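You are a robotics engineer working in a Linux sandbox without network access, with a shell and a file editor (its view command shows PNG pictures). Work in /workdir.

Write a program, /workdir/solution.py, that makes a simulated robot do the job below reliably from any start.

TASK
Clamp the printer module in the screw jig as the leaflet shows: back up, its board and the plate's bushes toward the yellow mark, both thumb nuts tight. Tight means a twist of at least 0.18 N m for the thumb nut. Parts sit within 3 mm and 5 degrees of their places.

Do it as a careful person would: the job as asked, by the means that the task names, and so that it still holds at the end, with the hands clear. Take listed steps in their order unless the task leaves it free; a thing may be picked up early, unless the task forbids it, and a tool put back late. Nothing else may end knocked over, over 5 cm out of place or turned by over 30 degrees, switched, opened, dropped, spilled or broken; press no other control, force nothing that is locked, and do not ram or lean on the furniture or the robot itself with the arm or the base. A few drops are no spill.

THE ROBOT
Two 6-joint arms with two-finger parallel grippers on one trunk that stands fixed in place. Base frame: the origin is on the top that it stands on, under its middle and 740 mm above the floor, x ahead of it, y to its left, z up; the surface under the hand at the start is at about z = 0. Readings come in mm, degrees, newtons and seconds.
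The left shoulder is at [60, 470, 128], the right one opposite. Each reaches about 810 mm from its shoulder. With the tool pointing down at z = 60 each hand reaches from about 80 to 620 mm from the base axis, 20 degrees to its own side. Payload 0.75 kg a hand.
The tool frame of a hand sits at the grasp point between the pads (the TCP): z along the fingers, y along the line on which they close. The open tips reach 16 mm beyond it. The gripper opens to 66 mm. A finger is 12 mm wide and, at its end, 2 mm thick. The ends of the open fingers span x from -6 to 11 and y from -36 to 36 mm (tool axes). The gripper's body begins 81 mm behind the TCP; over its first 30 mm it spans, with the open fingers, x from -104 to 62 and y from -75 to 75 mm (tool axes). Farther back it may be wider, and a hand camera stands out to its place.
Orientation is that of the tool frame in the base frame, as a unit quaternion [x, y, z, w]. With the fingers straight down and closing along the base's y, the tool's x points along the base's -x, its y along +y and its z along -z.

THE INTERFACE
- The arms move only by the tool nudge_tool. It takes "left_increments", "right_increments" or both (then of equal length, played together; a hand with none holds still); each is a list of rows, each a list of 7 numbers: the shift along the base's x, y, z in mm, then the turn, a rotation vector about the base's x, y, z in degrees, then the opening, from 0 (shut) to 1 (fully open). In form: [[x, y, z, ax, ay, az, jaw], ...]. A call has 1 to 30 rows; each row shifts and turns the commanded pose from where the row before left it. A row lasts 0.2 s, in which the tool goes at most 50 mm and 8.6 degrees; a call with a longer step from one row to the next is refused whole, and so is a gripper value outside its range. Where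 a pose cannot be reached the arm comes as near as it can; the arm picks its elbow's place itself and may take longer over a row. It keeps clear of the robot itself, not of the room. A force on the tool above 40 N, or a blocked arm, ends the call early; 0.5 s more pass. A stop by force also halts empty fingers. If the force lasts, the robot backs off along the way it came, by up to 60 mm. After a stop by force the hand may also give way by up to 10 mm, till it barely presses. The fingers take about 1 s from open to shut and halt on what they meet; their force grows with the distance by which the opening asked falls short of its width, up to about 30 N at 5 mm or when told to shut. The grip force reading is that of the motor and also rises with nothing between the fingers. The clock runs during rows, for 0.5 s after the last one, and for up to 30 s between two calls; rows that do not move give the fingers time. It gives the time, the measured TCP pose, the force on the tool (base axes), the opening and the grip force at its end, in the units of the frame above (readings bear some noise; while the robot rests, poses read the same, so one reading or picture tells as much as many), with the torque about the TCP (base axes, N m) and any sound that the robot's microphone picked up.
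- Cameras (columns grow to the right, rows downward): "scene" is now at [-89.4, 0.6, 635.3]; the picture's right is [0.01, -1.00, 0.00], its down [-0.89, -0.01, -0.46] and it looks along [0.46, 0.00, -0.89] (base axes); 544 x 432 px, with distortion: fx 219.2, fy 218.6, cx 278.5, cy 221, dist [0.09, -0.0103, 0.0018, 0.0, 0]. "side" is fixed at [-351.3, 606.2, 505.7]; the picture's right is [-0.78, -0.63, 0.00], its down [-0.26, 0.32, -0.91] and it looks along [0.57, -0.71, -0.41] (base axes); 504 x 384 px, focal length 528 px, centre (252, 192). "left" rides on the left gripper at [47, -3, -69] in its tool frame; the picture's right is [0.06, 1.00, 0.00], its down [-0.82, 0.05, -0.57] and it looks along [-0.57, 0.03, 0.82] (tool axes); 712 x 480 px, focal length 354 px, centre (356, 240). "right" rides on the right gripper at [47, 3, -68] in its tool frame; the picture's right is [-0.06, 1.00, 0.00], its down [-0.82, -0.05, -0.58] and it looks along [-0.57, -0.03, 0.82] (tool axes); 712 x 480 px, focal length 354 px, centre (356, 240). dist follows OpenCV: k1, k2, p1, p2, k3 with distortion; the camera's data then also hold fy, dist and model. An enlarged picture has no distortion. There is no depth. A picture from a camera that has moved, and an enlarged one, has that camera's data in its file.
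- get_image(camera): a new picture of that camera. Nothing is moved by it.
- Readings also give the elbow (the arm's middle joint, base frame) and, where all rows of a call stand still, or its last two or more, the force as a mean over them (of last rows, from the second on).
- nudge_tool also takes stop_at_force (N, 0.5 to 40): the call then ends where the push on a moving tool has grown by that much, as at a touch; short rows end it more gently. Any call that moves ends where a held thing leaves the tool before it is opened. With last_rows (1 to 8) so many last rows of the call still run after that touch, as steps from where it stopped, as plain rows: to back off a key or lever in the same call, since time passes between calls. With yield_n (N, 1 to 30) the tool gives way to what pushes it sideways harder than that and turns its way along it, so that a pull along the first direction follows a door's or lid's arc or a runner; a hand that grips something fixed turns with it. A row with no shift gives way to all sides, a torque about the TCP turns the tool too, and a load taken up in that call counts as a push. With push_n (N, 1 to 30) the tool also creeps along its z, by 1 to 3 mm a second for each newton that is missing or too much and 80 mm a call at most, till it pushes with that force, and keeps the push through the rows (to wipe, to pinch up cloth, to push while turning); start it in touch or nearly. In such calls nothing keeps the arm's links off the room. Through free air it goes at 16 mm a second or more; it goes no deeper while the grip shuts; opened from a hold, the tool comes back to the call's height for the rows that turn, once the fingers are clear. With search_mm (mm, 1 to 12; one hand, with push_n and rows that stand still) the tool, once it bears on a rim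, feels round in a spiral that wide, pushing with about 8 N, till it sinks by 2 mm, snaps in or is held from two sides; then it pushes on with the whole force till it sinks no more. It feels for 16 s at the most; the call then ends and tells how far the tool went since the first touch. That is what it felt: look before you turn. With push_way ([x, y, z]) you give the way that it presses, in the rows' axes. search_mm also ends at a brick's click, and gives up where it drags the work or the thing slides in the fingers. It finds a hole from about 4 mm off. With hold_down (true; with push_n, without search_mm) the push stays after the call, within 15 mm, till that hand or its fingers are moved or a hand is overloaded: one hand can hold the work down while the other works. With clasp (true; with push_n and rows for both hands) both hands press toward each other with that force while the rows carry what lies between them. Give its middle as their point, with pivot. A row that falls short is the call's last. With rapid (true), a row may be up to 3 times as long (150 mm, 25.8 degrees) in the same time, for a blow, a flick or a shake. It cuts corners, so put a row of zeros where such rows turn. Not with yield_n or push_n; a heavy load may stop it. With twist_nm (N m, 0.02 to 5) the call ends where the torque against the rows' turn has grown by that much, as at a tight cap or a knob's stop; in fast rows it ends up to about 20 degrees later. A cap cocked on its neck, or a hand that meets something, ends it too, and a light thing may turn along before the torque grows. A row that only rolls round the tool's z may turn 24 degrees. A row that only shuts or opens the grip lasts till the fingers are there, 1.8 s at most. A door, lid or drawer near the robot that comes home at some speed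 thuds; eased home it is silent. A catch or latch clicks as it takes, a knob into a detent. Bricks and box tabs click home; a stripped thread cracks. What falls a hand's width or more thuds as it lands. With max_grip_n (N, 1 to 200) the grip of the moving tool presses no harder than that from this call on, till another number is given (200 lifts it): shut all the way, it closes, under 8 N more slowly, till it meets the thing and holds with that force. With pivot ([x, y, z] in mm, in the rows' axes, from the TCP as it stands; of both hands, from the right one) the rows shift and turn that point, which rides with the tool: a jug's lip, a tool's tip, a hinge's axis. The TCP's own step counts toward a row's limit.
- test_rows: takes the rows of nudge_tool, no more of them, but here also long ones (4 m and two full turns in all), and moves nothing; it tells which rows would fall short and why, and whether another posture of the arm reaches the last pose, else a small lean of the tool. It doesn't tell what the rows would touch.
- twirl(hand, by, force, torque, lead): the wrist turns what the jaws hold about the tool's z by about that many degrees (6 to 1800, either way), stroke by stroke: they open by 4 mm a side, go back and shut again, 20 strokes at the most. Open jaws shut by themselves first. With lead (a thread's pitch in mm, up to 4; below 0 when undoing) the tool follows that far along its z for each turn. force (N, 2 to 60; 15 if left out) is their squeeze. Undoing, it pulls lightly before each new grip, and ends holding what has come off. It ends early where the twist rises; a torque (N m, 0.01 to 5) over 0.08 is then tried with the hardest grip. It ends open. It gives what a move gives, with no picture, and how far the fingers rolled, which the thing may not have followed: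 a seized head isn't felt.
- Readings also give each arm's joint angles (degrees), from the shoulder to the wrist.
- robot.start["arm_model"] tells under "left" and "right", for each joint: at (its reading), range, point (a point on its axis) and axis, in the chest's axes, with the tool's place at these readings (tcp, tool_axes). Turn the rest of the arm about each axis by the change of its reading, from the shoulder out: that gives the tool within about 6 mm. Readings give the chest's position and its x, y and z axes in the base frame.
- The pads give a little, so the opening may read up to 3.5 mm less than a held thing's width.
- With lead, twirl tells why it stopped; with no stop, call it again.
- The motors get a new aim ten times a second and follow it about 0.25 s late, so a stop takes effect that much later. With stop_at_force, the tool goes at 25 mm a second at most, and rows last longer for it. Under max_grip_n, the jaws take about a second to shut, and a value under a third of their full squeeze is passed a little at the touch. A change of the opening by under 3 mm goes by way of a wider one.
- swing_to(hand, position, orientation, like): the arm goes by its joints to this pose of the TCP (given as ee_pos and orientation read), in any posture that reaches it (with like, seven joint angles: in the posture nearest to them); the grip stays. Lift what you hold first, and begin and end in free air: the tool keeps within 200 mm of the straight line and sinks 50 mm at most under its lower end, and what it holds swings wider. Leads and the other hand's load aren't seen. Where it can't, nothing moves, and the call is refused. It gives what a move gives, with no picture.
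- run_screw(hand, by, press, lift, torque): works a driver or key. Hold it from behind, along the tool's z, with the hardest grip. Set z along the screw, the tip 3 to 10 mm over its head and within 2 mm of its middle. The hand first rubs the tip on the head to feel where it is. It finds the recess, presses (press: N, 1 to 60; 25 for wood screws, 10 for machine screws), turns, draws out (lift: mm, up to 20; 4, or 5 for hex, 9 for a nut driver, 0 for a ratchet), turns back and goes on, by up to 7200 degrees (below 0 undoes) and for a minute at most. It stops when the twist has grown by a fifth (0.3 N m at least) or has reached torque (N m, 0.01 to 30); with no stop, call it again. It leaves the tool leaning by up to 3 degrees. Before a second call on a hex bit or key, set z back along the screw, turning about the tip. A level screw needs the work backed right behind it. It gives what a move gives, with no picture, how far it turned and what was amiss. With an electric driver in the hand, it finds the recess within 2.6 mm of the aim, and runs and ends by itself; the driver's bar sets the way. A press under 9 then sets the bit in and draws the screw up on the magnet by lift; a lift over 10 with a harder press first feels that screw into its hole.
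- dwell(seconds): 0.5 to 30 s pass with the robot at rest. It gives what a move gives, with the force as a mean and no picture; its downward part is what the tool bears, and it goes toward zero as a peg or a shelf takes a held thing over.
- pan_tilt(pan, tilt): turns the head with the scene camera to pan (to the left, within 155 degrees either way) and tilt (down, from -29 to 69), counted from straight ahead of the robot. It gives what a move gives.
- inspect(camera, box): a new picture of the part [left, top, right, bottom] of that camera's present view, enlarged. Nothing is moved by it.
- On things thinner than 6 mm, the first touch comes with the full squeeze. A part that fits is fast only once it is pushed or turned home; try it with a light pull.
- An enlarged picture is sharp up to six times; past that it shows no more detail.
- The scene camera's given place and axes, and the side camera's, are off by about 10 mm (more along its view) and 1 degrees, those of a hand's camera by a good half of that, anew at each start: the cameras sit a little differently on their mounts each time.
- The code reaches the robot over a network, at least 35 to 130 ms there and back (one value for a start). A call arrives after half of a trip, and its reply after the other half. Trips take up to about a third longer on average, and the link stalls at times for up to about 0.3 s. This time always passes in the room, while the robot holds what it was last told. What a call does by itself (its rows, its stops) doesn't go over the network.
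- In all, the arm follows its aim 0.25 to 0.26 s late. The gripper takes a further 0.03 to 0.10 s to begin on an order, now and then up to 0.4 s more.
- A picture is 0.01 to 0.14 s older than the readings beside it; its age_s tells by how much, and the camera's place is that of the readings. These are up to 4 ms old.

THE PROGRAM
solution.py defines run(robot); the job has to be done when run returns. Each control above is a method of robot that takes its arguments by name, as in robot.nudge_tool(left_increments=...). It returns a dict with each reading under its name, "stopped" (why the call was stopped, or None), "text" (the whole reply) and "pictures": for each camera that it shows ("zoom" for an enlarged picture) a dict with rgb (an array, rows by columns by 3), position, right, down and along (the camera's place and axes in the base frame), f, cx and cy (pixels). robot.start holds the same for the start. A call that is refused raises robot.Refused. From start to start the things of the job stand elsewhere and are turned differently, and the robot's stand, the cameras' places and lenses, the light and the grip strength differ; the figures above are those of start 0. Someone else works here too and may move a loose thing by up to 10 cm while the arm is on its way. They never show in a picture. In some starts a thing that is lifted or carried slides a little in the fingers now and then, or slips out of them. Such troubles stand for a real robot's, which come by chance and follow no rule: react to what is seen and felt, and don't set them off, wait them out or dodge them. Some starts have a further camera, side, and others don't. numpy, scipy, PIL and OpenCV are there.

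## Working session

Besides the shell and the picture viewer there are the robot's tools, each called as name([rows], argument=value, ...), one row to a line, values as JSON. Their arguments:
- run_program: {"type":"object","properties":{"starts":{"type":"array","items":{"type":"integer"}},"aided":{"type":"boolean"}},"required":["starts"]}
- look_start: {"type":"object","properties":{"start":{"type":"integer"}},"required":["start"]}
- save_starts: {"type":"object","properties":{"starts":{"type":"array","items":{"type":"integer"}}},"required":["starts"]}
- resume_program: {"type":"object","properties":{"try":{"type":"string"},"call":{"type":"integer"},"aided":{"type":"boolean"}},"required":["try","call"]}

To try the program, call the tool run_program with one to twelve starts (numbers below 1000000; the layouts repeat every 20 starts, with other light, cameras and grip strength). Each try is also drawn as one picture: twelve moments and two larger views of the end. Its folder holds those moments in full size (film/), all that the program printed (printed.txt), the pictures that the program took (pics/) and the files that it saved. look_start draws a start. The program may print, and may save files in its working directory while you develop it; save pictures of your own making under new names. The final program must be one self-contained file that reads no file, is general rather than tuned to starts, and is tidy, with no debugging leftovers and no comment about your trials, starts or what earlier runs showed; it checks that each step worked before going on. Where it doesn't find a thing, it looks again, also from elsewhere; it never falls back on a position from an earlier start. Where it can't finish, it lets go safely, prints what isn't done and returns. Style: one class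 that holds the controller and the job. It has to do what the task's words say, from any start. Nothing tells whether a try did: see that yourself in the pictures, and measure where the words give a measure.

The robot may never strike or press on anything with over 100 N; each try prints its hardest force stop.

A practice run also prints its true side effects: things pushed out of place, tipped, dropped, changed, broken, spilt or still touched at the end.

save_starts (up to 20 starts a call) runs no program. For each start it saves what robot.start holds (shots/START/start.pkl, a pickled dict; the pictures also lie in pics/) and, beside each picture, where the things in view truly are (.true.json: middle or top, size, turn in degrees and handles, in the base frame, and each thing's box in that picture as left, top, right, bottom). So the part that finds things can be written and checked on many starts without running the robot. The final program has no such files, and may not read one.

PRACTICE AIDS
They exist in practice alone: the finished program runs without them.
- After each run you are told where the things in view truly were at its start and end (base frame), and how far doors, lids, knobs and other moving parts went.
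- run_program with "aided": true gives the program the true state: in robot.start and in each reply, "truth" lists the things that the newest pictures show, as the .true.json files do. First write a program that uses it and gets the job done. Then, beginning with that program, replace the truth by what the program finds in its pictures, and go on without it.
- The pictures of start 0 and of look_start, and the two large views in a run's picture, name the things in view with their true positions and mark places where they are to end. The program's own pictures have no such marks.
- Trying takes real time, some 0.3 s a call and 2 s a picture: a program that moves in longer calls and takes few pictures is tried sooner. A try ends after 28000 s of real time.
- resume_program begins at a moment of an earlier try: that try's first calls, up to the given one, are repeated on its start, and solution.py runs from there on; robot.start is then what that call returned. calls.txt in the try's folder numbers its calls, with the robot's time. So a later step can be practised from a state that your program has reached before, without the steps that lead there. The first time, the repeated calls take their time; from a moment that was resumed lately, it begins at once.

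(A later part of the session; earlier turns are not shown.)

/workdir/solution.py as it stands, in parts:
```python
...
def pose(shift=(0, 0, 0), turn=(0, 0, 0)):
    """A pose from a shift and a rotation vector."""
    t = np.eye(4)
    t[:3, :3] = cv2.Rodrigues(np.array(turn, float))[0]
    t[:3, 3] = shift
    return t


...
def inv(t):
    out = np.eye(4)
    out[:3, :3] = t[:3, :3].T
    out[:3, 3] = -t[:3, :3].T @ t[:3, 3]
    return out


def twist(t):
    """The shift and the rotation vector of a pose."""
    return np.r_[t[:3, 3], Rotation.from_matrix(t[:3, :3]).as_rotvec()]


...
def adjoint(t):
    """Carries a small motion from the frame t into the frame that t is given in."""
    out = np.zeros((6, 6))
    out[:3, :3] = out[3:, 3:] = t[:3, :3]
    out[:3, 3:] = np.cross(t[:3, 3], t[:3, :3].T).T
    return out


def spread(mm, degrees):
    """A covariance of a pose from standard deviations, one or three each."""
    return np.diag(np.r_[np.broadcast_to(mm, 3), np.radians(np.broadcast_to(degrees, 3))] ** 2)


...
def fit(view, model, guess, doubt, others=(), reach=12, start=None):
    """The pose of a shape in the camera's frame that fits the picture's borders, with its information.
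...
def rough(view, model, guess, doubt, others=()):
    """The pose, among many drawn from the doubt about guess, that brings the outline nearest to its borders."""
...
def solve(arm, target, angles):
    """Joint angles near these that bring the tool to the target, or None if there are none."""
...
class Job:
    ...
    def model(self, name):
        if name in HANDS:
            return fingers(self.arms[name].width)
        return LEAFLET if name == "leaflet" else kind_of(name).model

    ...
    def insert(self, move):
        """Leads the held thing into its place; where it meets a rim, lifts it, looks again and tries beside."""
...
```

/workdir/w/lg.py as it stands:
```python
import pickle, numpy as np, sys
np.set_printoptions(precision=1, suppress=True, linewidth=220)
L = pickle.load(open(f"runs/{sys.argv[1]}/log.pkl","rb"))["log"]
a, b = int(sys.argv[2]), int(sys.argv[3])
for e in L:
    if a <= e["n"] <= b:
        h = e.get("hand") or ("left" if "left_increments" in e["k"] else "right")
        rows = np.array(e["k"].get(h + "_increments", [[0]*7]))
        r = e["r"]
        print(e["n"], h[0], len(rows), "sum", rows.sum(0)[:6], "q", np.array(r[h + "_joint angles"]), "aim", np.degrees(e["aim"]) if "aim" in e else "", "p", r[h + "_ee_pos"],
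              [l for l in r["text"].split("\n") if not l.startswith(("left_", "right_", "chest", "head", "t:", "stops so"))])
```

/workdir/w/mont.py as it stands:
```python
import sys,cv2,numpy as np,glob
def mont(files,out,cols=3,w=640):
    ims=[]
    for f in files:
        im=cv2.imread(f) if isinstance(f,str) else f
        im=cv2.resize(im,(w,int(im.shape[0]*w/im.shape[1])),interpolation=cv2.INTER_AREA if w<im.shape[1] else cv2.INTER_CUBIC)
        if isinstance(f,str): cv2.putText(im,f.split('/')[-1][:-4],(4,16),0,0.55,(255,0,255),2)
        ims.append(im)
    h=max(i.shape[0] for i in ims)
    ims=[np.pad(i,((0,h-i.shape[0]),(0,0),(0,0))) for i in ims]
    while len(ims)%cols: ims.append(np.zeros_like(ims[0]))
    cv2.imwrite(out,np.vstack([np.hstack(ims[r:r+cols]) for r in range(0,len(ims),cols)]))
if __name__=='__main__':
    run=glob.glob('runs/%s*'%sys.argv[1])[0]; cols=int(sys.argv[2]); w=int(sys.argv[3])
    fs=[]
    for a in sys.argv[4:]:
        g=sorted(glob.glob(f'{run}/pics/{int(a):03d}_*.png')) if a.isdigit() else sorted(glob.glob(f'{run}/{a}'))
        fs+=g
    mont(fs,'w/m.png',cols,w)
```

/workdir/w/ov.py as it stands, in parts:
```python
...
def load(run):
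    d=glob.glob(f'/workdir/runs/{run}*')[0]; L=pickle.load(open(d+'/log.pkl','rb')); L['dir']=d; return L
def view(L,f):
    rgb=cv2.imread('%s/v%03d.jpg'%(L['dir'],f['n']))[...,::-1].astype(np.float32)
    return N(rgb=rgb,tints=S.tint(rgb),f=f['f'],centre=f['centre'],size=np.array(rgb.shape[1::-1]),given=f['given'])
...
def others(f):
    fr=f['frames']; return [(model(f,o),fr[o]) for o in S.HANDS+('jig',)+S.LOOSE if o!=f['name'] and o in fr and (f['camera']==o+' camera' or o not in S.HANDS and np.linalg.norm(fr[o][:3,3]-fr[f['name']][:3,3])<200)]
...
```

```bash
cd /workdir && cat runs/016_start15/notes.txt | awk -F'[[|]' '$2>=196 && $2<=232' | cut -c1-200; python3 w/lg.py 016_start15 212 216 | cut -c1-260
```

```text
[196|286]     step r 2.9 left [ 0.29 -0.4  -0.13  0.11  0.05 -0.16] lag [ 0.11 -2.55 -0.77  0.01  0.07  0.29] F [-1.3, -1.4, -7.3]
[197|288]     step r 25.1 left [-0.04 -0.71  0.46  0.12  0.05  0.1 ] lag [-0.2  -0.43  0.45  0.25 -0.39  0.01] F [3.1, 2.9, 3.4]
[199|290] grip right 0 -> 26.3 32.8
[200|292]     step r 25.0 left [ 0.15 -0.63  0.51 -0.11 -0.04 -0.01] lag [ 0.02 -2.59 -0.81  0.05  0.24  0.12] F [-2.1, -1.7, -6.8]
[201|292]   see nut 2 r sup 0.85 n 94 sur 1.02 [-1.28  0.78 -0.26  0.07 -0.52  0.01] 
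[202|295]     step r 20.0 left [-0.28 -0.6   0.22 -0.   -0.   -0.01] lag [-0.01 -2.68 -0.64  0.05  0.13  0.1 ] F [-2.1, -1.4, -8.4]
[203|296]     step r 49.1 left [ 0.72  1.65 -0.01 -0.15  0.06 -0.03] lag [ 0.12 -2.17 -1.45 -0.03  0.57  0.27] F [-1.5, -1.2, -6.8]
[204|302]     step r 138.4 left [-0.27  1.12  0.93  0.24 -0.22  0.1 ] lag [ 0.33 -0.4  -0.87  0.06  0.09 -0.13] F [-7.7, -14.8, -4.5]
[205|303]     step r 11.2 left [ 0.81  0.61  2.08  0.24 -0.21 -0.26] lag [ 0.24 -0.47  0.11  0.   -0.34  0.12] F [2.8, 4.1, 3.4]
[206|303]   see nut 2 r sup 0.81 n 92 sur 0.42 [ 0.13  0.11  0.04 -0.18  0.35 -0.12] 
[206|303]   see jig r sup 0.94 n 206 sur 0.76 [ 0.75 -0.48 -0.15  0.24  0.05 -0.15] 
[206|303]   see plate r sup 0.71 n 200 sur 1.08 [ 0.04  0.39 -0.7   0.29  0.1   0.04] 
[206|303]   true [('nut', [314.0, -58.0, 88.0], 144.0, 1), ('nut', [425.0, -67.0, 8.0], 89.0, 0)] est [312.56 -57.02  79.78] off [23.17 32.83 24.25 -0.22  0.59  0.19]
[207|306]     step r 74.2 left [1.41 1.54 1.69 0.01 0.11 0.2 ] lag [-0.15 -2.02 -0.64  0.1   0.26 -0.44] F [9.9, 12.3, -0.3]
[208|306]   see nut 2 r sup 0.56 n 57 sur 0.58 [ 0.23  0.01 -0.34  0.15  0.08 -0.14] 
[208|306]   see jig r sup 0.93 n 211 sur 1.12 [-1.08  0.83  0.22  0.15 -0.03 -0.13] 
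[208|306]   see plate r sup 0.95 n 19 sur 0.19 [-0.01  0.07 -0.11  0.05  0.02 -0.01] 
[208|306]   true [('nut', [341.0, -128.0, 86.0], 142.0, 3), ('nut', [425.0, -67.0, 8.0], 89.0, 0)] est [ 339.64 -127.81   79.42] off [  3.71 -40.36  23.91   0.11   0.23  -0.2 ]
[209|308]     step r 40.6 left [-0.2   1.19  0.45  0.15  0.09  0.19] lag [ 0.28 -0.29 -1.1   0.06  0.27  0.08] F [-7.7, -12.3, -3.5]
[210|308]   see nut 2 r sup 0.64 n 63 sur 0.78 [ 0.11 -0.12 -0.56 -0.1  -0.17  0.02] 
[210|308]   see jig r sup 0.83 n 157 sur 0.43 [ 0.15 -0.27 -0.05 -0.07 -0.14 -0.1 ] 
[210|308]   see plate r sup 0.73 n 128 sur 0.45 [ 0.01 -0.07 -0.23 -0.12 -0.13  0.05] 
[210|308]   true [('nut', [315.0, -98.0, 88.0], 142.0, 3), ('nut', [425.0, -67.0, 8.0], 89.0, 0)] est [313.7  -98.32  80.99] off [-0.13 -1.23 25.5  -0.13 -0.15 -0.11]
[211|310]     step r 14.1 left [ 1.17 -0.35 -0.41 -0.03 -0.03 -0.35] lag [ 0.16 -0.24 -0.01  0.05 -0.21 -0.03] F [1.6, 2.9, 4.2]
[212|310]   see nut 2 r sup 0.64 n 66 sur 0.61 [-0.02 -0.01 -0.39 -0.34 -0.26 -0.05] 
[212|310]   see jig r sup 0.9 n 174 sur 0.41 [ 0.07 -0.11  0.24 -0.03 -0.11  0.04] 
[212|310]   see plate r sup 0.66 n 117 sur 0.43 [-0.05 -0.02 -0.2  -0.12 -0.06  0.12] 
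[212|310]   true [('nut', [313.0, -97.0, 74.0], 142.0, 3), ('nut', [425.0, -67.0, 8.0], 89.0, 0)] est [312.04 -96.9   67.09] off [-0.69  0.9  11.6  -0.15 -0.19  0.32]
[212|310]     trim [ 0.67 -0.89 -5.11  0.15  0.19 -0.  ] [-0.3  -0.27  0.  ]
[213|312]     trim [ 0.06  0.21 -4.8   0.41  0.42 -0.  ] [ 0.   -0.21 -0.  ]
[214|313]     trim [-0.55 -0.08 -4.99  0.26  0.59 -0.  ] [ 0. -0. -0.]
[214|313]     lower [ 0.5   0.1  11.5  -0.26 -0.59  0.43] -0.93 [-1.0, -0.5, -0.1]
[215|314] STOPPED stopped in row 4 (right hand): the force on the tool passed its limit at 40 N (the readings are from after the stop); the commanded pose is now the measured one
[215|314] TROUBLE the right arm was stopped
[216|316]     step r 20.0 left [-1.49 -2.94 -8.49 -1.    0.8  -0.01] lag [-0.1  -1.51 -0.44  0.11  0.25 -0.12] F [-0.3, -1.5, -7.5]
[217|317] swing right [ 0.14 -0.18 -0.29  0.    0.    0.  ]
[218|323]     step r 112.0 left [-0.13 -0.57 -0.52 -0.02 -0.06 -0.19] lag [-0.13 -0.39 -0.72  0.04  0.05  0.39] F [-5.9, -3.7, -0.2]
[219|324]     step r 68.3 left [-1.68 -1.28 -0.46 -0.2   0.13  0.21] lag [-0.08 -0.53  0.46 -0.03 -0.21  0.15] F [2.5, 2.6, 4.1]
[220|326]     step r 6.2 left [-0.3   1.33  1.13  0.17  0.14  0.07] lag [-0.03 -0.39 -0.09  0.15  0.04 -0.37] F [3.9, 2.7, 3.8]
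[221|327]     step r 4.9 left [ 0.07  1.39 -0.23  0.02  0.21 -0.04] lag [ 0.02 -0.13 -0.26  0.26  0.09 -0.24] F [2.6, 2.3, 4.0]
[222|328]     step r 6.3 left [-0.64 -1.11 -1.09 -0.34  0.2  -0.04] lag [ 0.02 -0.29 -0.25 -0.05  0.03 -0.13] F [1.1, 2.2, 3.6]
[223|330]     step r 7.1 left [ 0.93  0.04  0.02 -0.12 -0.08 -0.03] lag [ 0.02 -0.28 -0.06 -0.25 -0.09  0.37] F [1.3, 2.9, 4.0]
[223|330]     lower [-0.13 -0.93  1.98 -0.06  0.13  0.03] 0.13 [1.3, 2.9, 4.0]
[224|331]     lower [-0.19 -0.71  1.09 -0.06  0.13  0.03] 0.5 [2.0, -0.6, 10.1]
[225|333]     lower [-0.28 -0.56  1.08  0.05  0.15  0.03] 1.03 [-2.7, -2.9, 11.1]
[227|335] grip right 48 -> 48.0 0.0
[228|337]     step r 20.0 left [-0.49 -1.    1.09 -0.04 -0.26 -0.01] lag [ 0.02 -2.71 -0.43  0.02 -0.05  0.05] F [-1.6, -2.0, -6.7]
[229|339]     step r 72.6 left [ 0.72  0.25  0.38 -0.01 -0.01 -0.04] lag [-0.01 -2.35 -1.    0.01  0.22  0.06] F [-2.1, -2.1, -7.4]
[230|342]     step r 256.7 left [ 0.84 -0.34 -2.37  0.22  0.11  0.31] lag [-0.41 -1.55  0.49  0.15 -0.29 -0.33] F [7.9, 3.4, 3.0]
213 r 4 sum [ 3.9  2.1 10.5  1.2 -1.3  0.1] q [ 55.9  21.9   0.   87.5  -0.4  70.3 -98.9] aim [ 56.   20.6  86.9  -0.5  70.  -99. ] p [313.9, -96.9, 85.1] ["right joints allow a turn about the tool's z of: [270.0, -70.0]"]
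214 r 4 sum [-0.1  0.2 -0.3  0.1 -0.  -0. ] q [ 55.9  21.9   0.   87.5  -0.4  70.1 -98.8] aim [ 56.   20.6  87.   -0.4  69.8 -99. ] p [314.2, -96.4, 85.3] ["right joints allow a turn about the tool's z of: [270.0, -70.0]"]
215 r 4 sum [ -1.2  -1.7 -11.6  -1.4   1.1  -0. ] q [ 55.8  22.4   0.   87.5  -0.4  70.1 -99.1] aim [ 55.8  22.4  87.5  -0.3  70.1 -99.2] p [314.5, -97.2, 81.0] ["right joints allow a turn about the tool's z of: [270.0, -70.0]", 'stopped in row 4 (right hand):
216 r 6 sum [ 2.5  3.7 42.7  2.5 -1.7 -0. ] q [ 55.9  20.5   0.   84.9  -0.5  73.4 -99. ] aim [ 55.8  18.9  84.4  -0.3  73.7 -99.2] p [315.8, -94.5, 109.5] ["right joints allow a turn about the tool's z of: [270.0, -70.0]"]
```

```bash
cd /workdir && for d in runs/016_start*; do echo -n "${d#runs/016_}: "; grep -A1 "  true" $d/notes.txt | grep -B1 trim | grep true | python3 -c "
import sys,re,ast
o=[]
for l in sys.stdin:
    t=ast.literal_eval(re.search(r'true (\[.*\]) est',l).group(1))
    t=max(t,key=lambda x:x[1][2]) if t else None
    if t: o.append(t[0][:2]+str(min(t[3],180-t[3])))
print(' '.join(o))"; done; grep -v "step" runs/016_start6/notes.txt | awk -F'[[|]' '$2>=120 && $2<=153' | cut -c1-190
```

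```text
start11: ne2 mo0 mo0 pl1 nu1 nu1
start12: ne4 ne1 mo0 pl2 nu0 nu0 nu1 nu4 nu1
start13: ne2 mo0 pl1 nu2 nu2
start14: ne7 mo0 mo0 pl0 nu2 nu1
start15: ne4 ne4 ne4 mo0 pl0 nu3 nu1 nu2
start16: ne2 mo1 mo0 pl0 nu1 nu0
start17: ne1 mo0 pl1 nu1 nu1
start18: ne1 mo1 pl3 pl3 nu1 nu0
start19: 
start6: ne2 ne5 ne7 ne4 ne4 ne4 ne5 ne7 ne6 ne4 ne16 ne14 ne2 ne1 mo1 pl1 nu2 nu1
start8: ne2 mo0 pl0 nu1 nu1
start9: ne1 mo1 pl4 nu0 nu1
[122|188] grip left 0 -> 21.8 30.8
[124|190]   see nest l sup 0.84 n 125 sur 0.77 [ 0.72 -0.55 -0.44 -0.26 -0.43 -0.44] 
[129|203]   see nest l sup 0.84 n 123 sur 0.9 [-0.22 -0.17 -0.7   0.57  0.24  0.24] 
[129|203]   see jig l sup 0.84 n 150 sur 2.19 [-6.61  3.66 -1.05  0.31  0.91  0.08] 
[129|203]   true [('nest', [261.0, -129.0, 93.0], -90.0, 1)] est [ 275.68 -131.32   86.14] off [85.85 -5.56 74.11  1.47 -4.14 -0.05]
[131|206]   see nest l sup 0.7 n 100 sur 0.39 [-0.06  0.05 -0.2  -0.22 -0.09  0.11] 
[131|206]   see jig l sup 0.66 n 118 sur 1.71 [-1.64 -0.03  0.79 -0.18  0.18 -0.14] 
[131|206]   true [('nest', [322.0, -101.0, 82.0], -90.0, 3)] est [ 336.92 -101.43   74.01] off [56.98 55.95 61.95 -0.23 -0.12 -0.23]
[133|209]   see nest l sup 0.85 n 115 sur 0.54 [ 0.01  0.12 -0.22 -0.1   0.24  0.23] 
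[133|209]   see jig l sup 1.0 n 56 sur 1.37 [ 2.22 -0.4   0.82  0.08 -0.18 -0.15] 
[133|209]   true [('nest', [268.0, -39.0, 81.0], -90.0, 4)] est [281.56 -41.63  72.66] off [-3.09  1.41 60.64 -0.6   0.95  0.2 ]
[136|212]   see nest l sup 0.85 n 114 sur 0.5 [ 0.21 -0.17 -0.19 -0.03 -0.12 -0.06] 
[136|212]   see jig l sup 0.98 n 59 sur 0.26 [-0.22  0.05  0.    0.    0.02  0.05] 
[136|212]   true [('nest', [266.0, -41.0, 64.0], -90.0, 2)] est [279.67 -44.22  54.34] off [-0.51 -0.52 42.32  0.04  0.02 -0.18]
[136|212]     trim [ 0.51  0.51 -4.82 -0.04 -0.02  0.18] [-0.   -0.34  0.27]
[137|214]     trim [-2.28 -0.53 -6.01 -0.28  0.67  0.15] [0.   0.38 0.  ]
[138|215]     trim [ 0.01  0.19 -5.69 -0.16  0.22  0.09] [-0.   -0.22  0.  ]
[139|217]     trim [-2.23 -0.35 -5.81 -0.28  0.66  0.26] [-0.    0.36  0.  ]
[140|218]     trim [ 0.56  0.07 -5.09 -0.15 -0.01  0.07] [ 0.   -0.32  0.  ]
[141|219]     trim [-2.23 -0.61 -6.17 -0.4   0.66  0.26] [0.   0.36 0.  ]
[142|221]     trim [ 0.39 -0.03 -5.6  -0.16  0.11  0.08] [ 0.   -0.29  0.  ]
[143|222]     trim [-2.17  0.19 -6.45 -0.17  0.65  0.37] [-0.12  0.28  0.36]
[144|224]     lower [ 1.36 -0.14 43.49  0.17 -0.56 -0.13] -1.19 [2.7, -8.7, -0.4]
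[145|225]     lower [ 0.59 -0.82 40.15 -0.07 -0.23 -0.1 ] 0.13 [-1.2, 0.9, 3.3]
[146|226]     lower [ 0.47 -0.76 37.07 -0.19  0.   -0.08] 0.21 [-3.8, 10.1, 0.5]
[147|228]     lower [ 0.57 -0.76 37.07 -0.19  0.   -0.08] 0.55 [-4.1, 11.0, 6.2]
[148|229]     lower [ 0.83 -0.57 37.06 -0.19 -0.11 -0.1 ] 0.94 [-2.9, 4.9, 10.7]
[149|231]     lower [ 1.09 -1.53 34.91 -0.09  0.12 -0.19] 1.06 [-5.5, 13.1, 10.1]
[149|231] blocked [ 1.09 -1.53 34.91 -0.09  0.12 -0.19]
[153|234]   see nest l sup 0.6 n 85 sur 0.45 [-0.14  0.22 -0.02  0.1  -0.03  0.16] 
[153|234]   see jig l sup 1.0 n 65 sur 0.19 [ 0.04 -0.34 -0.03 -0.03 -0.01  0.  ] 
[153|234]   true [('nest', [267.0, -43.0, 66.0], -90.0, 5)] est [281.54 -45.24  53.01] off [ 0.53  1.34 40.98  0.22 -0.18 -0.3 ]
[153|234]     trim [-0.54 -1.36 -3.48 -0.22  0.18  0.3 ] [0.37 0.   0.  ]
```

```bash
cd /workdir && cat src/a_vis.py | sed -n 1,260p
```

```text
"""Clamps the printer module in the screw jig: nest, module, guide plate, two thumb nuts."""
from types import SimpleNamespace

import cv2
import numpy as np
from scipy.spatial import ConvexHull
from scipy.spatial.transform import Rotation


# ---------------------------------------------------------------- poses (4 x 4, mm and radians)

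def pose(shift=(0, 0, 0), turn=(0, 0, 0)):
    """A pose from a shift and a rotation vector."""
    t = np.eye(4)
    t[:3, :3] = cv2.Rodrigues(np.array(turn, float))[0]
    t[:3, 3] = shift
    return t


def level(x, y, z, yaw=0.0):
    """An upright pose, turned by yaw degrees."""
    return pose((x, y, z), (0, 0, np.radians(yaw)))


def inv(t):
    out = np.eye(4)
    out[:3, :3] = t[:3, :3].T
    out[:3, 3] = -t[:3, :3].T @ t[:3, 3]
    return out


def twist(t):
    """The shift and the rotation vector of a pose."""
    return np.r_[t[:3, 3], Rotation.from_matrix(t[:3, :3]).as_rotvec()]


def apply(t, points):
    return np.asarray(points, float) @ t[:3, :3].T + t[:3, 3]


def adjoint(t):
    """Carries a small motion from the frame t into the frame that t is given in."""
    out = np.zeros((6, 6))
    out[:3, :3] = out[3:, 3:] = t[:3, :3]
    out[:3, 3:] = np.cross(t[:3, 3], t[:3, :3].T).T
    return out


def spread(mm, degrees):
    """A covariance of a pose from standard deviations, one or three each."""
    return np.diag(np.r_[np.broadcast_to(mm, 3), np.radians(np.broadcast_to(degrees, 3))] ** 2)


# ---------------------------------------------------------------- shapes, made of convex bodies

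COLOURS = {"mat": (55, 130, 140), "steel": (185, 190, 195), "brown": (165, 112, 68), "red": (200, 65, 58),
           "yellow": (215, 185, 45), "black": (42, 44, 48), "white": (230, 232, 232), "bore": (105, 80, 15),
           "grey": (105, 110, 114), "mixed": (0, 0, 0)}
MAT, MIXED = 0, len(COLOURS) - 1


def tint(rgb):
    """Colour as warmth, greenness and lightness, which change little with the light."""
    rgb = np.asarray(rgb, np.float32)
    r, g, b = rgb[..., 0], rgb[..., 1], rgb[..., 2]
    total = r + g + b + 45
    return np.stack([(r - b) / total, (g - (r + b) / 2) / total, 0.22 * np.log(total)], -1)


TINTS = tint(list(COLOURS.values()))


def box(colour, xs, ys, zs, bevel=0.0, holes=()):
    """A block, with a bevel round its top and upright holes (x, y, radius)."""
    rings = [(0, zs[0]), (0, zs[1] - bevel), (bevel, zs[1])]
    return colour, [(x, y, z) for b, z in rings for x in (min(xs) + b, max(xs) - b)
                    for y in (min(ys) + b, max(ys) - b)], holes


def disc(colour, x, y, radius, zs, bevel=0.0, holes=(), sides=24):
    angles = np.arange(sides) * 2 * np.pi / sides
    rings = [(radius, zs[0]), (radius, zs[1] - bevel), (radius - bevel, zs[1])]
    k = 2 / (1 + np.cos(np.pi / sides))
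    return colour, [(x + k * r * np.cos(a), y + k * r * np.sin(a), z) for r, z in rings for a in angles], holes


def bar(colour, xs, profile):
    """A prism along x, from the corners (y, z) of its profile."""
    return colour, [(x, y, z) for x in xs for y, z in profile], ()


def arc(y, z, radius, degrees):
    return [(y + radius * np.cos(a), z + radius * np.sin(a)) for a in np.radians(degrees)]


def shape(*bodies):
    """The planes, edges and rims of convex bodies, each given as colour, corners and holes."""
    planes, edges, rims = [], [], []
    for n, (_, corners, holes) in enumerate(bodies):
        hull = ConvexHull(np.unique(np.round(corners, 6), axis=0))
        faces = hull.equations
        planes.append(faces[np.unique(faces.round(3), axis=0, return_index=True)[1]])
        for i, (triangle, beside) in enumerate(zip(hull.simplices, hull.neighbors)):
            for k, j in enumerate(beside):
                if i < j and faces[i, :3] @ faces[j, :3] < 0.99999:
                    edges.append(np.r_[hull.points[np.delete(triangle, k)].ravel(), faces[i, :3], faces[j, :3], n])
        for x, y, radius in holes:
            for z in (hull.min_bound[2], hull.max_bound[2]):
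                for a in np.arange(32) * np.pi / 16:
                    c, s = np.cos(a), np.sin(a)
                    rims.append((x + radius * c, y + radius * s, z, -s, c, 0, n, radius * np.pi / 16))
    return SimpleNamespace(planes=planes, edges=np.array(edges), rims=np.reshape(rims, (-1, 8)),
                           colours=np.array([list(COLOURS).index(body[0]) for body in bodies]),
                           corners=np.vstack([body[1] for body in bodies]), holes=[body[2] for body in bodies])


def cast(model, at, rays):
    """Depth and colour of what rays from the camera meet first on a shape that is at this pose."""
    eye, rays = inv(at)[:3, 3], np.float32(at[:3, :3].T @ rays.T)
    nearness, colour = np.full(rays.shape[1], 1e-9, np.float32), np.full(rays.shape[1], MAT)
    for planes, own, holes in zip(model.planes, model.colours, model.holes):
        gaps = planes[:, :3] @ eye + planes[:, 3] + 1e-9
        crossing = np.float32(planes[:, :3] / -gaps[:, None]) @ rays
        enter, leave = crossing[gaps > 0].min(0, initial=1), crossing[gaps < 0].max(0, initial=1e-9)
        hit = (enter > leave) & (enter > nearness)
        for x, y, radius in holes:
            ends = [np.hypot(*((eye[:2] - (x, y))[:, None] + rays[:2, hit] / end[hit])) for end in (enter, leave)]
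            hit[hit] = np.maximum(*ends) > radius
        nearness[hit], colour[hit] = enter[hit], own
    return 1 / nearness, colour


# ---------------------------------------------------------------- pictures

def prepare(picture):
    """A picture without distortion, with its tints and the camera's pose as given."""
    rgb, f, centre = np.asarray(picture["rgb"]), picture["f"], np.array([picture["cx"], picture["cy"]], float)
    if picture.get("dist") is not None:
        lens = np.array([[f, 0, centre[0] - 0.5], [0, picture.get("fy", f), centre[1] - 0.5], [0, 0, 1]])
        ideal = lens.copy()
        ideal[1, 1] = f
        rgb = cv2.undistort(rgb, lens, np.array(picture["dist"], float), None, ideal)
    given = np.eye(4)
    given[:3, :3] = Rotation.from_matrix(np.c_[picture["right"], picture["down"], picture["along"]]).as_matrix()
    given[:3, 3] = picture["position"]
    smooth = cv2.GaussianBlur(rgb.astype(np.float32), (0, 0), 0.6)
    return SimpleNamespace(rgb=smooth, tints=tint(smooth), f=f, centre=centre - 0.5, given=given,
                           size=np.array(rgb.shape[1::-1]))


def project(view, points):
    return view.centre + view.f * points[..., :2] / np.maximum(points[..., 2:], 1.0)


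def rays_of(view, pixels):
    return np.c_[(pixels - view.centre) / view.f, np.ones(len(pixels))]


def sample(image, pixels):
    pixels = pixels.astype(np.float32)
    return cv2.remap(image, pixels[..., 0], pixels[..., 1], cv2.INTER_LINEAR, borderMode=cv2.BORDER_REPLICATE)


def outline(view, model, at, others=(), step=4.0):
    """Points of a shape, in its own frame, where the view must show a border between two colours."""
    eye = inv(at)[:3, 3]
    e = model.edges
    e = e[np.sum((e[:, :3] - eye) * e[:, 6:9], 1) * np.sum((e[:, :3] - eye) * e[:, 9:12], 1) < 0]
    run = e[:, 3:6] - e[:, :3]
    length = np.linalg.norm(run, axis=1)
    pitch = step * max(apply(at, model.corners)[:, 2].mean(), 40) / view.f
    marks = np.arange(pitch / 2, length.sum(), pitch)
    k = np.searchsorted(np.cumsum(length), marks)
    rims = model.rims[::max(1, int(pitch / model.rims[0, 7]))] if len(model.rims) else model.rims
    points = np.r_[e[k, 3:6] - run[k] * ((np.cumsum(length)[k] - marks) / length[k])[:, None], rims[:, :3]]
    along = np.r_[run[k] / length[k, None], rims[:, 3:6]]
    own = model.colours[np.r_[e[k, 12], rims[:, 6]].astype(int)]

    seen = apply(at, points)
    pixels = project(view, seen)
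    keep = (seen[:, 2] > 15) & np.all((pixels > 4) & (pixels < view.size - 5), 1) & (own != MIXED)
    points, along, own, seen, pixels = points[keep], along[keep], own[keep], seen[keep], pixels[keep]
    normals = (project(view, apply(at, points + 0.05 * along)) - pixels)[:, ::-1] * (1, -1)
    normals /= np.linalg.norm(normals, axis=1)[:, None] + 1e-12

    rays = rays_of(view, (pixels[:, None] + normals[:, None] * np.c_[[-2.5, -0.4, 0.4, 2.5]]).reshape(-1, 2))
    depth, colour = cast(model, at, rays)
    mine = colour != MAT
    for other, there in others:
        d, c = cast(other, there, rays)
        mine &= d >= depth
        colour, depth = np.where(d < depth, c, colour), np.minimum(d, depth)
    colour, depth, mine = colour.reshape(-1, 4), depth.reshape(-1, 4), mine.reshape(-1, 4)
    flip = colour[:, 1] != own
    for table in (colour, depth, mine):
        table[flip] = table[flip, ::-1]
    normals[flip] *= -1
    keep = ((colour[:, 0] == own) & (colour[:, 1] == own) & mine[:, 1] & (colour[:, 2] == colour[:, 3])
            & (colour[:, 2] != own) & (colour[:, 2] != MIXED) & (depth[:, 2] > seen[:, 2] - 2)
            & (depth[:, 1] > seen[:, 2] - 8))
    change = TINTS[colour[keep, 2]] - TINTS[own[keep]]
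    return SimpleNamespace(points=points[keep], normals=normals[keep], inside=own[keep], outside=colour[keep, 2],
                           change=change / np.sum(change ** 2, 1)[:, None])


def borders(view, line, at, reach):
    """Where the picture shows each point's border, within reach pixels, and whether it shows one."""
    pixels = project(view, apply(at, line.points))
    half = int(2 * reach) + 8
    offsets = np.arange(-half, half + 1) / 2
    spots = pixels[:, None] + line.normals[:, None] * offsets[:, None]
    sideways = line.normals[:, None, ::-1] * (1, -1)
    rgb = sum(sample(view.rgb, spots + k * sideways) for k in (-1, 0, 1)) / 3
    profile = np.sum(tint(rgb) * line.change[:, None], 2)
    rise = profile[:, 8:] - profile[:, :-8]
    sharp = np.linalg.norm(rgb[:, 2:] - rgb[:, :-2], axis=2)
    before, peak, after = sharp[:, 2:-4], sharp[:, 3:-3], sharp[:, 4:-2]
    offsets = offsets[4:-4]
    score = np.clip(rise, 0, 0.7) * np.sqrt(peak) * np.exp(-0.5 * (offsets / reach) ** 2)
    score *= (peak >= before) & (peak > after) & (rise > 0.15) & (peak > 4)
    rows, best = np.arange(len(pixels)), score.argmax(1)
    a, b, c = before[rows, best], peak[rows, best], after[rows, best]
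    shift = offsets[best] + 0.25 * (a - c) / np.minimum(a - 2 * b + c, -1e-6)
    found = score[rows, best] > 0
    return pixels + line.normals * np.where(found, shift, 0)[:, None], found


def fit(view, model, guess, doubt, others=(), reach=12, start=None):
    """The pose of a shape in the camera's frame that fits the picture's borders, with its information.

    doubt is the covariance of guess in the shape's frame; others are shapes and poses that may hide it."""
    at, prior = guess if start is None else start, np.linalg.inv(doubt)
    result = SimpleNamespace(at=at, support=0.0, count=0)
    for span in [r for r in (24, 12, 6) if r <= reach] + [4, 2.5]:
        line = outline(view, model, at, others, step=6.0 if span > 4 else 4.0)
        if len(line.points) < 8:
            return result
        target, found = borders(view, line, at, span)
        for scale in (span / 2, span / 3, span / 5, span / 6):
            seen = apply(at, line.points)
            miss = np.sum((target - project(view, seen)) * line.normals, 1)
            pull = np.c_[line.normals, -np.sum(line.normals * seen[:, :2], 1) / seen[:, 2]]
            pull = pull * (view.f / seen[:, 2:]) @ at[:3, :3]
            slope = np.c_[pull, np.cross(line.points, pull)]
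            weight = found / (1 + (miss / scale) ** 2) ** 2 / (3 * scale) ** 2
            info = slope.T * weight @ slope
            step = np.linalg.solve(info + prior, slope.T @ (weight * miss) - prior @ twist(inv(guess) @ at))
            at = at @ pose(step[:3], step[3:])
    good = found & (np.abs(miss) < 1.5)
    share, worth = np.minimum(1, 30 / np.bincount(line.inside)[line.inside]), min(1, 80 / len(good))
    return SimpleNamespace(at=at, info=worth * info, pull=worth * (info + prior) @ twist(inv(guess) @ at),
                           support=np.average(good, weights=share), count=int(good.sum()), line=line, miss=miss, found=found)


def rough(view, model, guess, doubt, others=()):
    """The pose, among many drawn from the doubt about guess, that brings the outline nearest to its borders."""
    chance, best, cloud = np.random.default_rng(0), np.zeros(6), 2 * doubt
    for _ in range(4):
        line = outline(view, model, guess @ pose(best[:3], best[3:]), others, step=9.0)
        if len(line.points) < 8:
```

```bash
cd /workdir && for s in 14 15; do grep -v "step\|trim\|lower\|FIND" runs/016_start$s/notes.txt | awk '/PLAN module/{exit} {print}' | tail -n +12 | cut -c1-170; done
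```

```text
[21|29] PLAN nest [261.   183.38  -0.01] left cost 1.88 grasp [43.7  26.15 23.94] [-0.   -0.98  0.21] to jig [ 0.  0. 12.] 9.8s
[23|36]   see nest l sup 0.98 n 259 sur 1.21 [-11.59  -2.36   3.92  -0.94   2.2   -0.89] 
[25|38]   see nest l sup 0.98 n 299 sur 0.53 [ 0.26  0.26  0.04 -0.27  0.28 -0.05] 
[27|40]   see nest l sup 0.92 n 209 sur 0.39 [ 0.11 -0.01  0.1   0.16 -0.19 -0.01] 
[32|47] grip left 0 -> 11.7 23.0
[34|49]   see nest l sup 0.99 n 207 sur 1.23 [ 0.75  0.7  -0.82  1.23  0.53  0.58] 
[39|62]   see nest l sup 0.67 n 135 sur 1.08 [ 0.03  0.66 -0.33  0.04  0.23  0.17] 
[39|62]   see jig l sup 0.8 n 94 sur 0.63 [-0.07  2.08  0.83 -0.13  0.07 -0.1 ] 
[39|62]   true [('nest', [282.0, -118.0, 89.0], 90.0, 3)] est [ 285.77 -119.01   80.14] off [-27.55  31.9   68.13   0.31  -0.45   0.37]
[41|64]   see nest l sup 0.71 n 146 sur 0.94 [-0.04  0.38 -0.57  0.28  0.21  0.01] 
[41|64]   see jig l sup 1.0 n 28 sur 0.39 [ 0.13  0.14 -0.41  0.04  0.01 -0.11] 
[41|64]   true [('nest', [353.0, -89.0, 85.0], 89.0, 4)] est [356.95 -89.72  75.63] off [  2.01 -39.06  63.63   0.7   -0.19   0.13]
[43|66]   see nest l sup 0.7 n 141 sur 0.51 [-0.02  0.23 -0.32  0.23 -0.05 -0.  ] 
[43|66]   see jig l sup 1.0 n 65 sur 0.11 [ 0.09 -0.05  0.   -0.   -0.01 -0.05] 
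[43|66]   true [('nest', [314.0, -90.0, 85.0], 89.0, 4)] est [317.64 -90.11  75.5 ] off [ 1.45  0.24 63.5   0.5  -0.49  0.12]
[45|69]   see nest l sup 0.48 n 96 sur 0.39 [-0.02  0.23 -0.18 -0.03 -0.02 -0.04] BAD
[45|69]   see nest l sup 0.9 n 208 sur 1.66 [-0.13  2.35 -3.45  7.86 -1.47 -0.77] 
[45|69]   see jig l sup 0.93 n 103 sur 0.08 [-0.05 -0.04 -0.05 -0.01 -0.    0.03] 
[45|69]   true [('nest', [313.0, -90.0, 64.0], 89.0, 7)] est [315.58 -91.18  53.4 ] off [ 0.37  2.3  41.4   7.68 -1.23 -0.64]
[62|94] grip left 32 -> 31.5 0.0
[65|97]   see jig l sup 0.97 n 349 sur 0.43 [-0.4  -0.   -0.55 -0.11 -0.04  0.2 ] 
[65|97]   see nest l sup 0.96 n 209 sur 1.64 [-0.34  1.42 -1.72  0.28  1.46 -0.63] 
[65|97] placed nest [-0.02  0.05  0.71 -0.2  -0.32 -0.06]
[65|97] checkpoint 
[21|29] PLAN nest [215.25 248.44  -0.01] left cost 1.71 grasp [43.7  26.15 23.94] [-0.   -0.98  0.21] to jig [ 0.  0. 12.] 8.3s
[23|37]   see nest l sup 0.99 n 246 sur 1.58 [-13.24   2.44  -2.29  -1.17   0.07  -1.81] 
[25|39]   see nest l sup 0.98 n 271 sur 2.25 [-2.19  1.14  2.28 -0.43 -0.31  0.3 ] 
[27|41]   see nest l sup 0.94 n 184 sur 1.53 [-0.37  0.27  1.27 -0.16  0.04  0.35] 
[30|45] TROUBLE the fingers do not get round the nest
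[32|47] grip left 32 -> 32.0 0.1
[43|56] checkpoint 
[43|56] PLAN nest [221.02 245.25  -0.01] left cost 1.71 grasp [ 43.7 -22.9  25. ] [-0.  1. -0.] to jig [ 0.  0. 12.] 7.0s
[45|73]   see nest l sup 0.93 n 203 sur 2.4 [-4.39 -5.93 -0.22 -0.2   0.85 -0.37] 
[47|75]   see nest l sup 0.97 n 215 sur 1.28 [ 1.15 -0.36  0.44  0.29  0.36 -0.03] 
[49|76]   see nest l sup 0.99 n 201 sur 1.1 [ 0.43  0.13  0.58 -0.27  0.31 -0.07] 
[54|84] grip left 0 -> 11.3 32.9
[56|86]   see nest l sup 0.86 n 120 sur 0.5 [ 0.12 -0.51 -0.37 -0.11  0.13 -0.37] 
[60|95]   see nest l sup 0.8 n 105 sur 0.96 [-0.15 -0.45 -0.42 -0.23  0.07  0.36] 
[60|95]   see jig l sup 0.97 n 37 sur 0.43 [-0.41  0.88  0.56  0.13  0.17  0.06] 
[60|95]   true [('nest', [233.0, -39.0, 96.0], -90.0, 1)] est [229.95 -35.17  83.58] off [ 0.27 81.09 71.6   0.02 -0.26 -0.17]
[62|98]   see nest l sup 0.77 n 106 sur 0.63 [-0.02 -0.28 -0.32 -0.31 -0.07  0.2 ] 
[62|98]   see jig l sup 0.79 n 103 sur 0.55 [ 0.09  0.55  0.03  0.19  0.02 -0.13] 
[62|98]   true [('nest', [259.0, -94.0, 87.0], -89.0, 1)] est [254.77 -91.67  75.21] off [-56.08  56.22  63.23   0.19  -0.53   0.43]
[64|101]   see nest l sup 0.63 n 83 sur 0.57 [-0.12 -0.23 -0.24 -0.11  0.18  0.12] 
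[64|101]   see jig l sup 0.0 n 0 sur 0.0 [0. 0. 0. 0. 0. 0.] BAD
[64|101]   true [('nest', [315.0, -35.0, 83.0], -89.0, 5)] est [310.39 -33.81  73.7 ] off [ 1.8   0.62 61.67  0.23 -0.33  0.33]
[68|105]   see nest l sup 0.67 n 84 sur 0.52 [-0.11 -0.17 -0.12 -0.27  0.05  0.24] 
[68|105]   see jig l sup 0.64 n 34 sur 1.0 [ 1.39 -0.55  0.11 -0.02 -0.12 -0.19] 
[68|105]   true [('nest', [316.0, -36.0, 63.0], -89.0, 4)] est [313.19 -33.79  53.12] off [ 2.06 -1.91 41.09  0.13 -0.1   0.6 ]
[75|115] blocked [ 0.59 -0.34 38.36  1.06  0.44  0.16]
[79|118]   see nest l sup 0.7 n 81 sur 0.57 [-0.1  -0.16 -0.04 -0.41 -0.07  0.26] 
[79|118]   see jig l sup 0.57 n 31 sur 0.24 [ 0.01 -0.12 -0.   -0.04  0.   -0.14] 
[79|118]   true [('nest', [314.0, -38.0, 61.0], -90.0, 4)] est [311.   -35.38  51.64] off [ 0.45  0.28 39.61 -0.03 -0.13  0.26]
[86|128] blocked [ 0.43 -0.49 38.23  0.09  0.1   0.03]
[89|131]   see nest l sup 0.69 n 81 sur 0.7 [-0.09 -0.12 -0.02 -0.58 -0.16  0.3 ] 
[89|131]   see jig l sup 0.76 n 41 sur 0.27 [-0.18  0.01  0.04  0.    0.04  0.01] 
[89|131]   true [('nest', [314.0, -38.0, 61.0], -90.0, 4)] est [310.77 -35.4   51.36] off [ 0.42  0.5  39.34 -0.35 -0.22  0.24]
[104|152] grip left 32 -> 32.6 0.1
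[107|156]   see jig l sup 0.95 n 231 sur 0.91 [ 0.12 -0.1  -1.91  0.04  0.28  0.05] 
[107|156]   see nest l sup 0.97 n 162 sur 1.06 [ 1.35  0.8  -0.78 -0.66 -0.68 -0.7 ] 
[107|156] placed nest [ 0.08 -0.36  0.71 -0.34 -0.37 -0.27]
[107|156] checkpoint 
```

```bash
cd /workdir && cat > w/held.py <<'E'
import sys,glob; sys.path.insert(0,'.'); sys.path.insert(0,'w')
import solution as S, numpy as np, ov
np.set_printoptions(precision=1,suppress=True,linewidth=200)
DEG=np.array([1,1,1,57.3,57.3,57.3])
def tilt(f,at):
    return np.degrees(np.arccos(min(1,(S.inv(f['frames']['jig'])@at)[2,2])))
for run in sys.argv[1:]:
    L=ov.load(run); last=None
    for f in L['fits']:
        h=f['parent'].get(f['name'])
        if h not in S.HANDS or f['name'] in S.HANDS or (f['n'],f['name'])==last or f['n']>420: continue
        last=(f['n'],f['name'])
        v=ov.view(L,f); m=ov.model(f,f['name']); o=ov.others(f)
        A=S.adjoint(S.inv(f['guess'])@f['frames'][h]@S.pose((3,0,9)))
        d=f['doubt']+S.spread(0.6,0.5)+A@S.spread((2.5,0.3,2.5),(1.5,6,1.5))@A.T
        r=S.fit(v,m,f['guess'],d,o,reach=6,start=S.rough(v,m,f['guess'],d,o))
        key=f['name'].split()[0]
        t=[x for x in f['truth'] if x['name'].split()[-1]==key]
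        t=max(t,key=lambda x:x['centre'][2]) if t else None
        tt=min(t['tilt'],180-t['tilt']) if t else -1
        print(run[-7:],f['n'],key,'true',tt,'| tight %.2f %.1f'%(f['seen'].support,tilt(f,f['seen'].at)),'| loose %.2f %.1f'%(r.support,tilt(f,r.at)),np.linalg.solve(A,S.twist(S.inv(f['guess'])@r.at))*DEG)
E
(python3 w/held.py 016_start14 016_start15 016_start9 > w/h1.txt &  python3 w/held.py 016_start12 016_start18 016_start13 > w/h2.txt; wait); cat w/h1.txt w/h2.txt | wc -l; cat w/h1.txt w/h2.txt | awk '{d=$11-$7; e=$12-$8; if (d>0.05||d<-0.05||e>1.2||e<-1.2||$5-$8>2.5) print}'
```

```text
169
start14 41 nest true 4 | tight 0.71 0.9 | loose 0.90 4.9 [ 0.4 -0.1  0.4  0.1 -4.2  0.4]
start14 43 nest true 4 | tight 0.70 0.8 | loose 0.89 4.7 [ 0.7 -0.   0.1  0.3 -4.2  0.6]
start14 45 nest true 7 | tight 0.48 0.3 | loose 0.89 6.6 [ 0.2  0.2  0.5  1.  -6.7  1.2]
start14 93 module true 4 | tight 0.84 4.0 | loose 0.82 4.1 [-0.9 -0.  -2.  -3.6  0.1  1.6]
start14 97 module true 5 | tight 0.43 0.5 | loose 0.79 4.4 [-0.6  0.4 -2.1 -4.   0.1  1.4]
start14 99 module true 5 | tight 0.33 0.5 | loose 0.84 4.3 [ 1.2  0.   4.4 -1.3 -4.1  0.5]
start14 101 module true 4 | tight 0.82 3.7 | loose 0.82 3.7 [-0.  0.  0. -0. -0.  0.]
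start14 163 module true 34 | tight 0.90 34.1 | loose 0.90 34.1 [ 0.  -0.3 -1.1  1.   0.1 -0.3]
start14 168 module true 6 | tight 0.60 0.8 | loose 0.95 5.3 [ 0.4 -0.5  2.1  4.6  2.1  0.1]
start14 170 module true 9 | tight 0.63 0.2 | loose 0.76 3.4 [0.8 0.5 0.9 1.8 3.1 0.5]
start14 200 module true 16 | tight 0.92 16.0 | loose 0.91 16.0 [ 0.3 -1.2 -1.4  2.1  0.   0.3]
start14 243 plate true 4 | tight 0.53 0.6 | loose 0.75 4.0 [-0.4 -0.3  1.7 -0.6  3.8 -0.3]
start14 279 nut true 4 | tight 0.64 0.3 | loose 0.91 2.4 [-0.7  0.1  1.6  0.1  2.4 -0.2]
start14 281 nut true 4 | tight 0.67 0.3 | loose 0.88 2.4 [-0.6  0.   1.4 -0.1  2.4 -0. ]
start14 283 nut true 4 | tight 0.55 0.2 | loose 0.83 2.1 [-0.6 -0.   1.3  0.   2.4 -0.1]
start15 64 nest true 5 | tight 0.63 0.3 | loose 0.81 3.9 [ 0.2  0.   0.6 -0.4 -4.  -0.3]
start15 68 nest true 4 | tight 0.67 0.1 | loose 0.82 4.4 [ 0.5  0.   0.1 -0.6 -4.5 -0. ]
start15 79 nest true 4 | tight 0.70 0.2 | loose 0.81 3.9 [ 0.3  0.1  0.3 -0.8 -4.   0. ]
start15 89 nest true 4 | tight 0.69 0.6 | loose 0.80 3.8 [ 0.2  0.1  0.3 -0.8 -3.8  0.2]
_start9 126 plate true 4 | tight 0.62 0.6 | loose 0.85 3.8 [ 0.1 -0.   1.3  0.4 -3.6 -0. ]
_start9 128 plate true 4 | tight 0.64 1.1 | loose 0.83 4.2 [ 0.6 -0.   1.   0.2 -3.9  0. ]
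_start9 130 plate true 4 | tight 0.61 1.4 | loose 0.83 4.0 [ 0.7 -0.1  0.7  0.1 -3.7 -0. ]
_start9 132 plate true 4 | tight 0.75 2.0 | loose 0.82 3.7 [ 0.7 -0.1  0.5  0.  -3.5 -0. ]
start12 152 nest true 4 | tight 0.68 0.9 | loose 0.93 4.8 [ 0.4  0.1  0.6 -0.1 -4.6 -0.6]
start12 154 nest true 4 | tight 0.59 0.6 | loose 0.88 3.6 [ 0.6  0.1  0.3 -0.6 -3.5 -1. ]
start12 156 nest true 4 | tight 0.64 0.5 | loose 0.99 4.1 [ 1.   0.  -0.  -0.5 -4.  -0.9]
start12 384 nut true 4 | tight 0.57 0.4 | loose 0.72 1.4 [-0.9 -0.   0.7 -0.2  1.4  0.1]
start13 37 nest true 4 | tight 0.78 0.6 | loose 0.97 3.3 [-0.6  0.   0.  -0.5 -3.2  0.1]
start13 39 nest true 4 | tight 0.84 0.9 | loose 0.97 3.6 [ 0.1  0.   0.2 -0.5 -3.4  0.3]
```

```bash
cd /workdir && grep -v "  see" runs/016_start6/notes.txt | awk -F'[[|]' '$2>=462 && $2<=545' | grep -v FIND | cut -c1-170 | awk 'NR<12 || NR>44'; python3 w/mont.py 016_start6 3 520 $(cd runs/016_start6; ls v5[0-3]*.jpg v49*.jpg | tail -3)
```

```text
[462|663]     lower [ 0.24 -2.59 32.09  0.8  -1.13 -2.3 ] -0.08 [-3.5, 10.9, 7.2]
[463|664]     lower [ 0.37 -2.8  31.48  1.04 -1.6  -2.38] -0.18 [-7.6, 21.9, 5.2]
[464|666]     lower [ 0.59 -2.78 30.44  1.18 -2.06 -2.7 ] -0.14 [-4.4, 14.4, 7.4]
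[465|667]     lower [ 0.71 -2.83 30.04  1.19 -2.19 -3.04] 0.24 [-6.1, 16.2, 8.5]
[466|669]     lower [ 0.81 -2.77 29.95  1.19 -2.2  -3.27] 0.63 [-1.9, 5.9, 10.5]
[467|670]     lower [ 1.16 -2.8  29.23  1.43 -2.43 -3.48] 0.72 [-7.0, 16.4, 11.4]
[468|672]     lower [ 1.28 -2.56 28.37  1.55 -2.54 -3.59] 0.96 [-1.5, 3.9, 14.1]
[469|673]     lower [ 1.48 -2.44 27.03  1.68 -2.89 -3.8 ] 0.94 [-4.9, 14.5, 13.3]
[470|674]     lower [ 1.85 -2.35 26.05  2.04 -3.13 -4.24] 0.92 [-9.0, 19.8, 12.1]
[471|676] blocked [ 2.13 -2.07 24.96  2.29 -3.59 -4.44]
[473|678]     step l 16.6 left [-1.63 -1.07  1.61  0.06  0.3   0.08] lag [ 0.56 -4.26  2.37  0.44 -1.35  0.55] F [12.7, -21.2, -1.0]
[518|751]   true [('nest', [184.0, -44.0, 94.0], 90.0, 1)] est [198.13 -46.98  83.18] off [  2.3  -81.71  71.21   0.23   0.3   -0.32]
[519|754]     step l 58.8 left [ 0.27  3.97  3.94 -0.58 -0.38 -0.28] lag [ 0.   -5.45  9.37  0.05 -5.09 -1.03] F [-8.2, 15.5, -3.3]
[520|756]     step l 5.6 left [ 0.26  1.42  0.77 -0.6  -0.11 -0.34] lag [-0.01 -6.3   6.59  0.12 -3.66 -0.88] F [10.3, -24.0, 0.9]
[521|756]   true [('nest', [209.0, -101.0, 89.0], 91.0, 2)] est [ 223.49 -101.41   78.35] off [ 57.22 -57.08  66.35  -0.06   0.53   0.27]
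[522|759]     step l 81.0 left [-0.71  1.15  1.18 -0.18 -0.07  0.24] lag [ 0.07 -4.66  3.32  0.21 -1.83  0.1 ] F [13.1, -22.4, 1.6]
[523|759]   true [('nest', [266.0, -44.0, 87.0], 90.0, 2)] est [280.4  -44.43  76.64] off [ 1.05  0.63 64.62  0.09  0.26 -0.21]
[524|761]     step l 22.4 left [-0.76  0.41 -3.23 -0.17 -0.02  0.19] lag [ 0.09 -4.42  3.63  0.42 -2.46  0.02] F [11.2, -18.4, 0.4]
[525|761]   true [('nest', [265.0, -43.0, 68.0], 90.0, 2)] est [280.19 -44.46  57.71] off [ 1.11  0.44 45.69  0.12  0.12 -0.24]
[525|761]     trim [-1.09 -0.47 -8.19 -0.12 -0.12  0.24] [-0.    0.    0.27]
[526|763]     trim [ -2.93  -1.92 -14.62  -0.6    0.21   0.18] [0.   0.47 0.29]
[527|765]     trim [ -3.    -1.98 -20.33  -0.6    0.23   0.26] [0.   0.37 0.36]
[528|766]     trim [ -3.    -2.19 -25.55  -0.59   0.12   0.24] [0.   0.32 0.33]
[529|767]     trim [ -4.15  -3.07 -32.93  -0.81   0.18  -0.38] [ 0.    0.48 -0.26]
[530|769]     trim [ -3.45  -2.3  -35.31  -0.69   0.09  -0.15] [-0.    0.27 -0.  ]
[531|770]     trim [ -3.79  -2.37 -38.81  -0.69   0.23   0.04] [-0.    0.35  0.  ]
[532|772]     trim [ -4.89  -2.   -46.26  -0.8    0.47   0.09] [-0.27  0.51  0.  ]
[533|773]     lower [ 4.93  1.61 91.29  0.9  -0.36 -0.05] -2.08 [-11.9, 20.5, -6.9]
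[534|774]     lower [ 6.5   2.76 78.84  0.31  0.66 -0.05] -1.77 [-11.9, 19.4, -6.4]
[535|776]     lower [ 8.64  3.55 67.49 -0.3   1.68 -0.03] -2.13 [-13.4, 21.5, -6.1]
[536|777]     lower [10.83  3.52 56.7  -0.68  2.71  0.11] -1.98 [-8.8, 15.1, -3.0]
[537|779]     lower [13.98  4.34 51.69 -1.07  3.13 -0.11] -2.42 [-4.1, 9.6, 2.6]
[538|780]     lower [17.5   5.16 48.76 -1.32  3.16 -0.73] -2.93 [-9.6, 19.0, 1.3]
[539|782]     lower [17.55  3.   26.74 -2.9   4.82 -0.98] -4.56 [9.3, -13.5, 2.2]
[540|784] STOPPED stopped in row 10 (left hand): the force on the tool passed its limit at 40 N (the readings are from after the stop); the commanded pose is now the meas
[540|784] TROUBLE the left arm was stopped
[541|786]     step l 20.0 left [ -1.42   0.77 -15.61   1.64   1.33  -0.54] lag [-0.01 -1.93  0.14  0.26 -0.12 -0.16] F [-1.9, 2.0, -7.6]
[542|787] swing left [ 0.33  2.39 10.05 -0.54  0.19 -0.41]
[543|791]     step l 262.4 left [ 4.92 -8.36  4.01  0.56  0.03 -0.24] lag [ 0.44 -1.33 -0.32 -0.01  0.01  0.31] F [5.5, -10.0, -1.1]
[544|792]     step l 10.5 left [ 5.08 -5.75  3.89  0.   -0.1  -0.18] lag [ 0.12  0.14 -0.89 -0.04 -0.05  0.04] F [-3.9, 8.4, -3.5]
[545|794]     step l 59.1 left [ 4.42 -9.29  4.53 -0.35  0.03 -0.38] lag [ 0.05  0.25  0.    0.31 -0.22 -0.08] F [1.7, -1.3, 5.2]
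```

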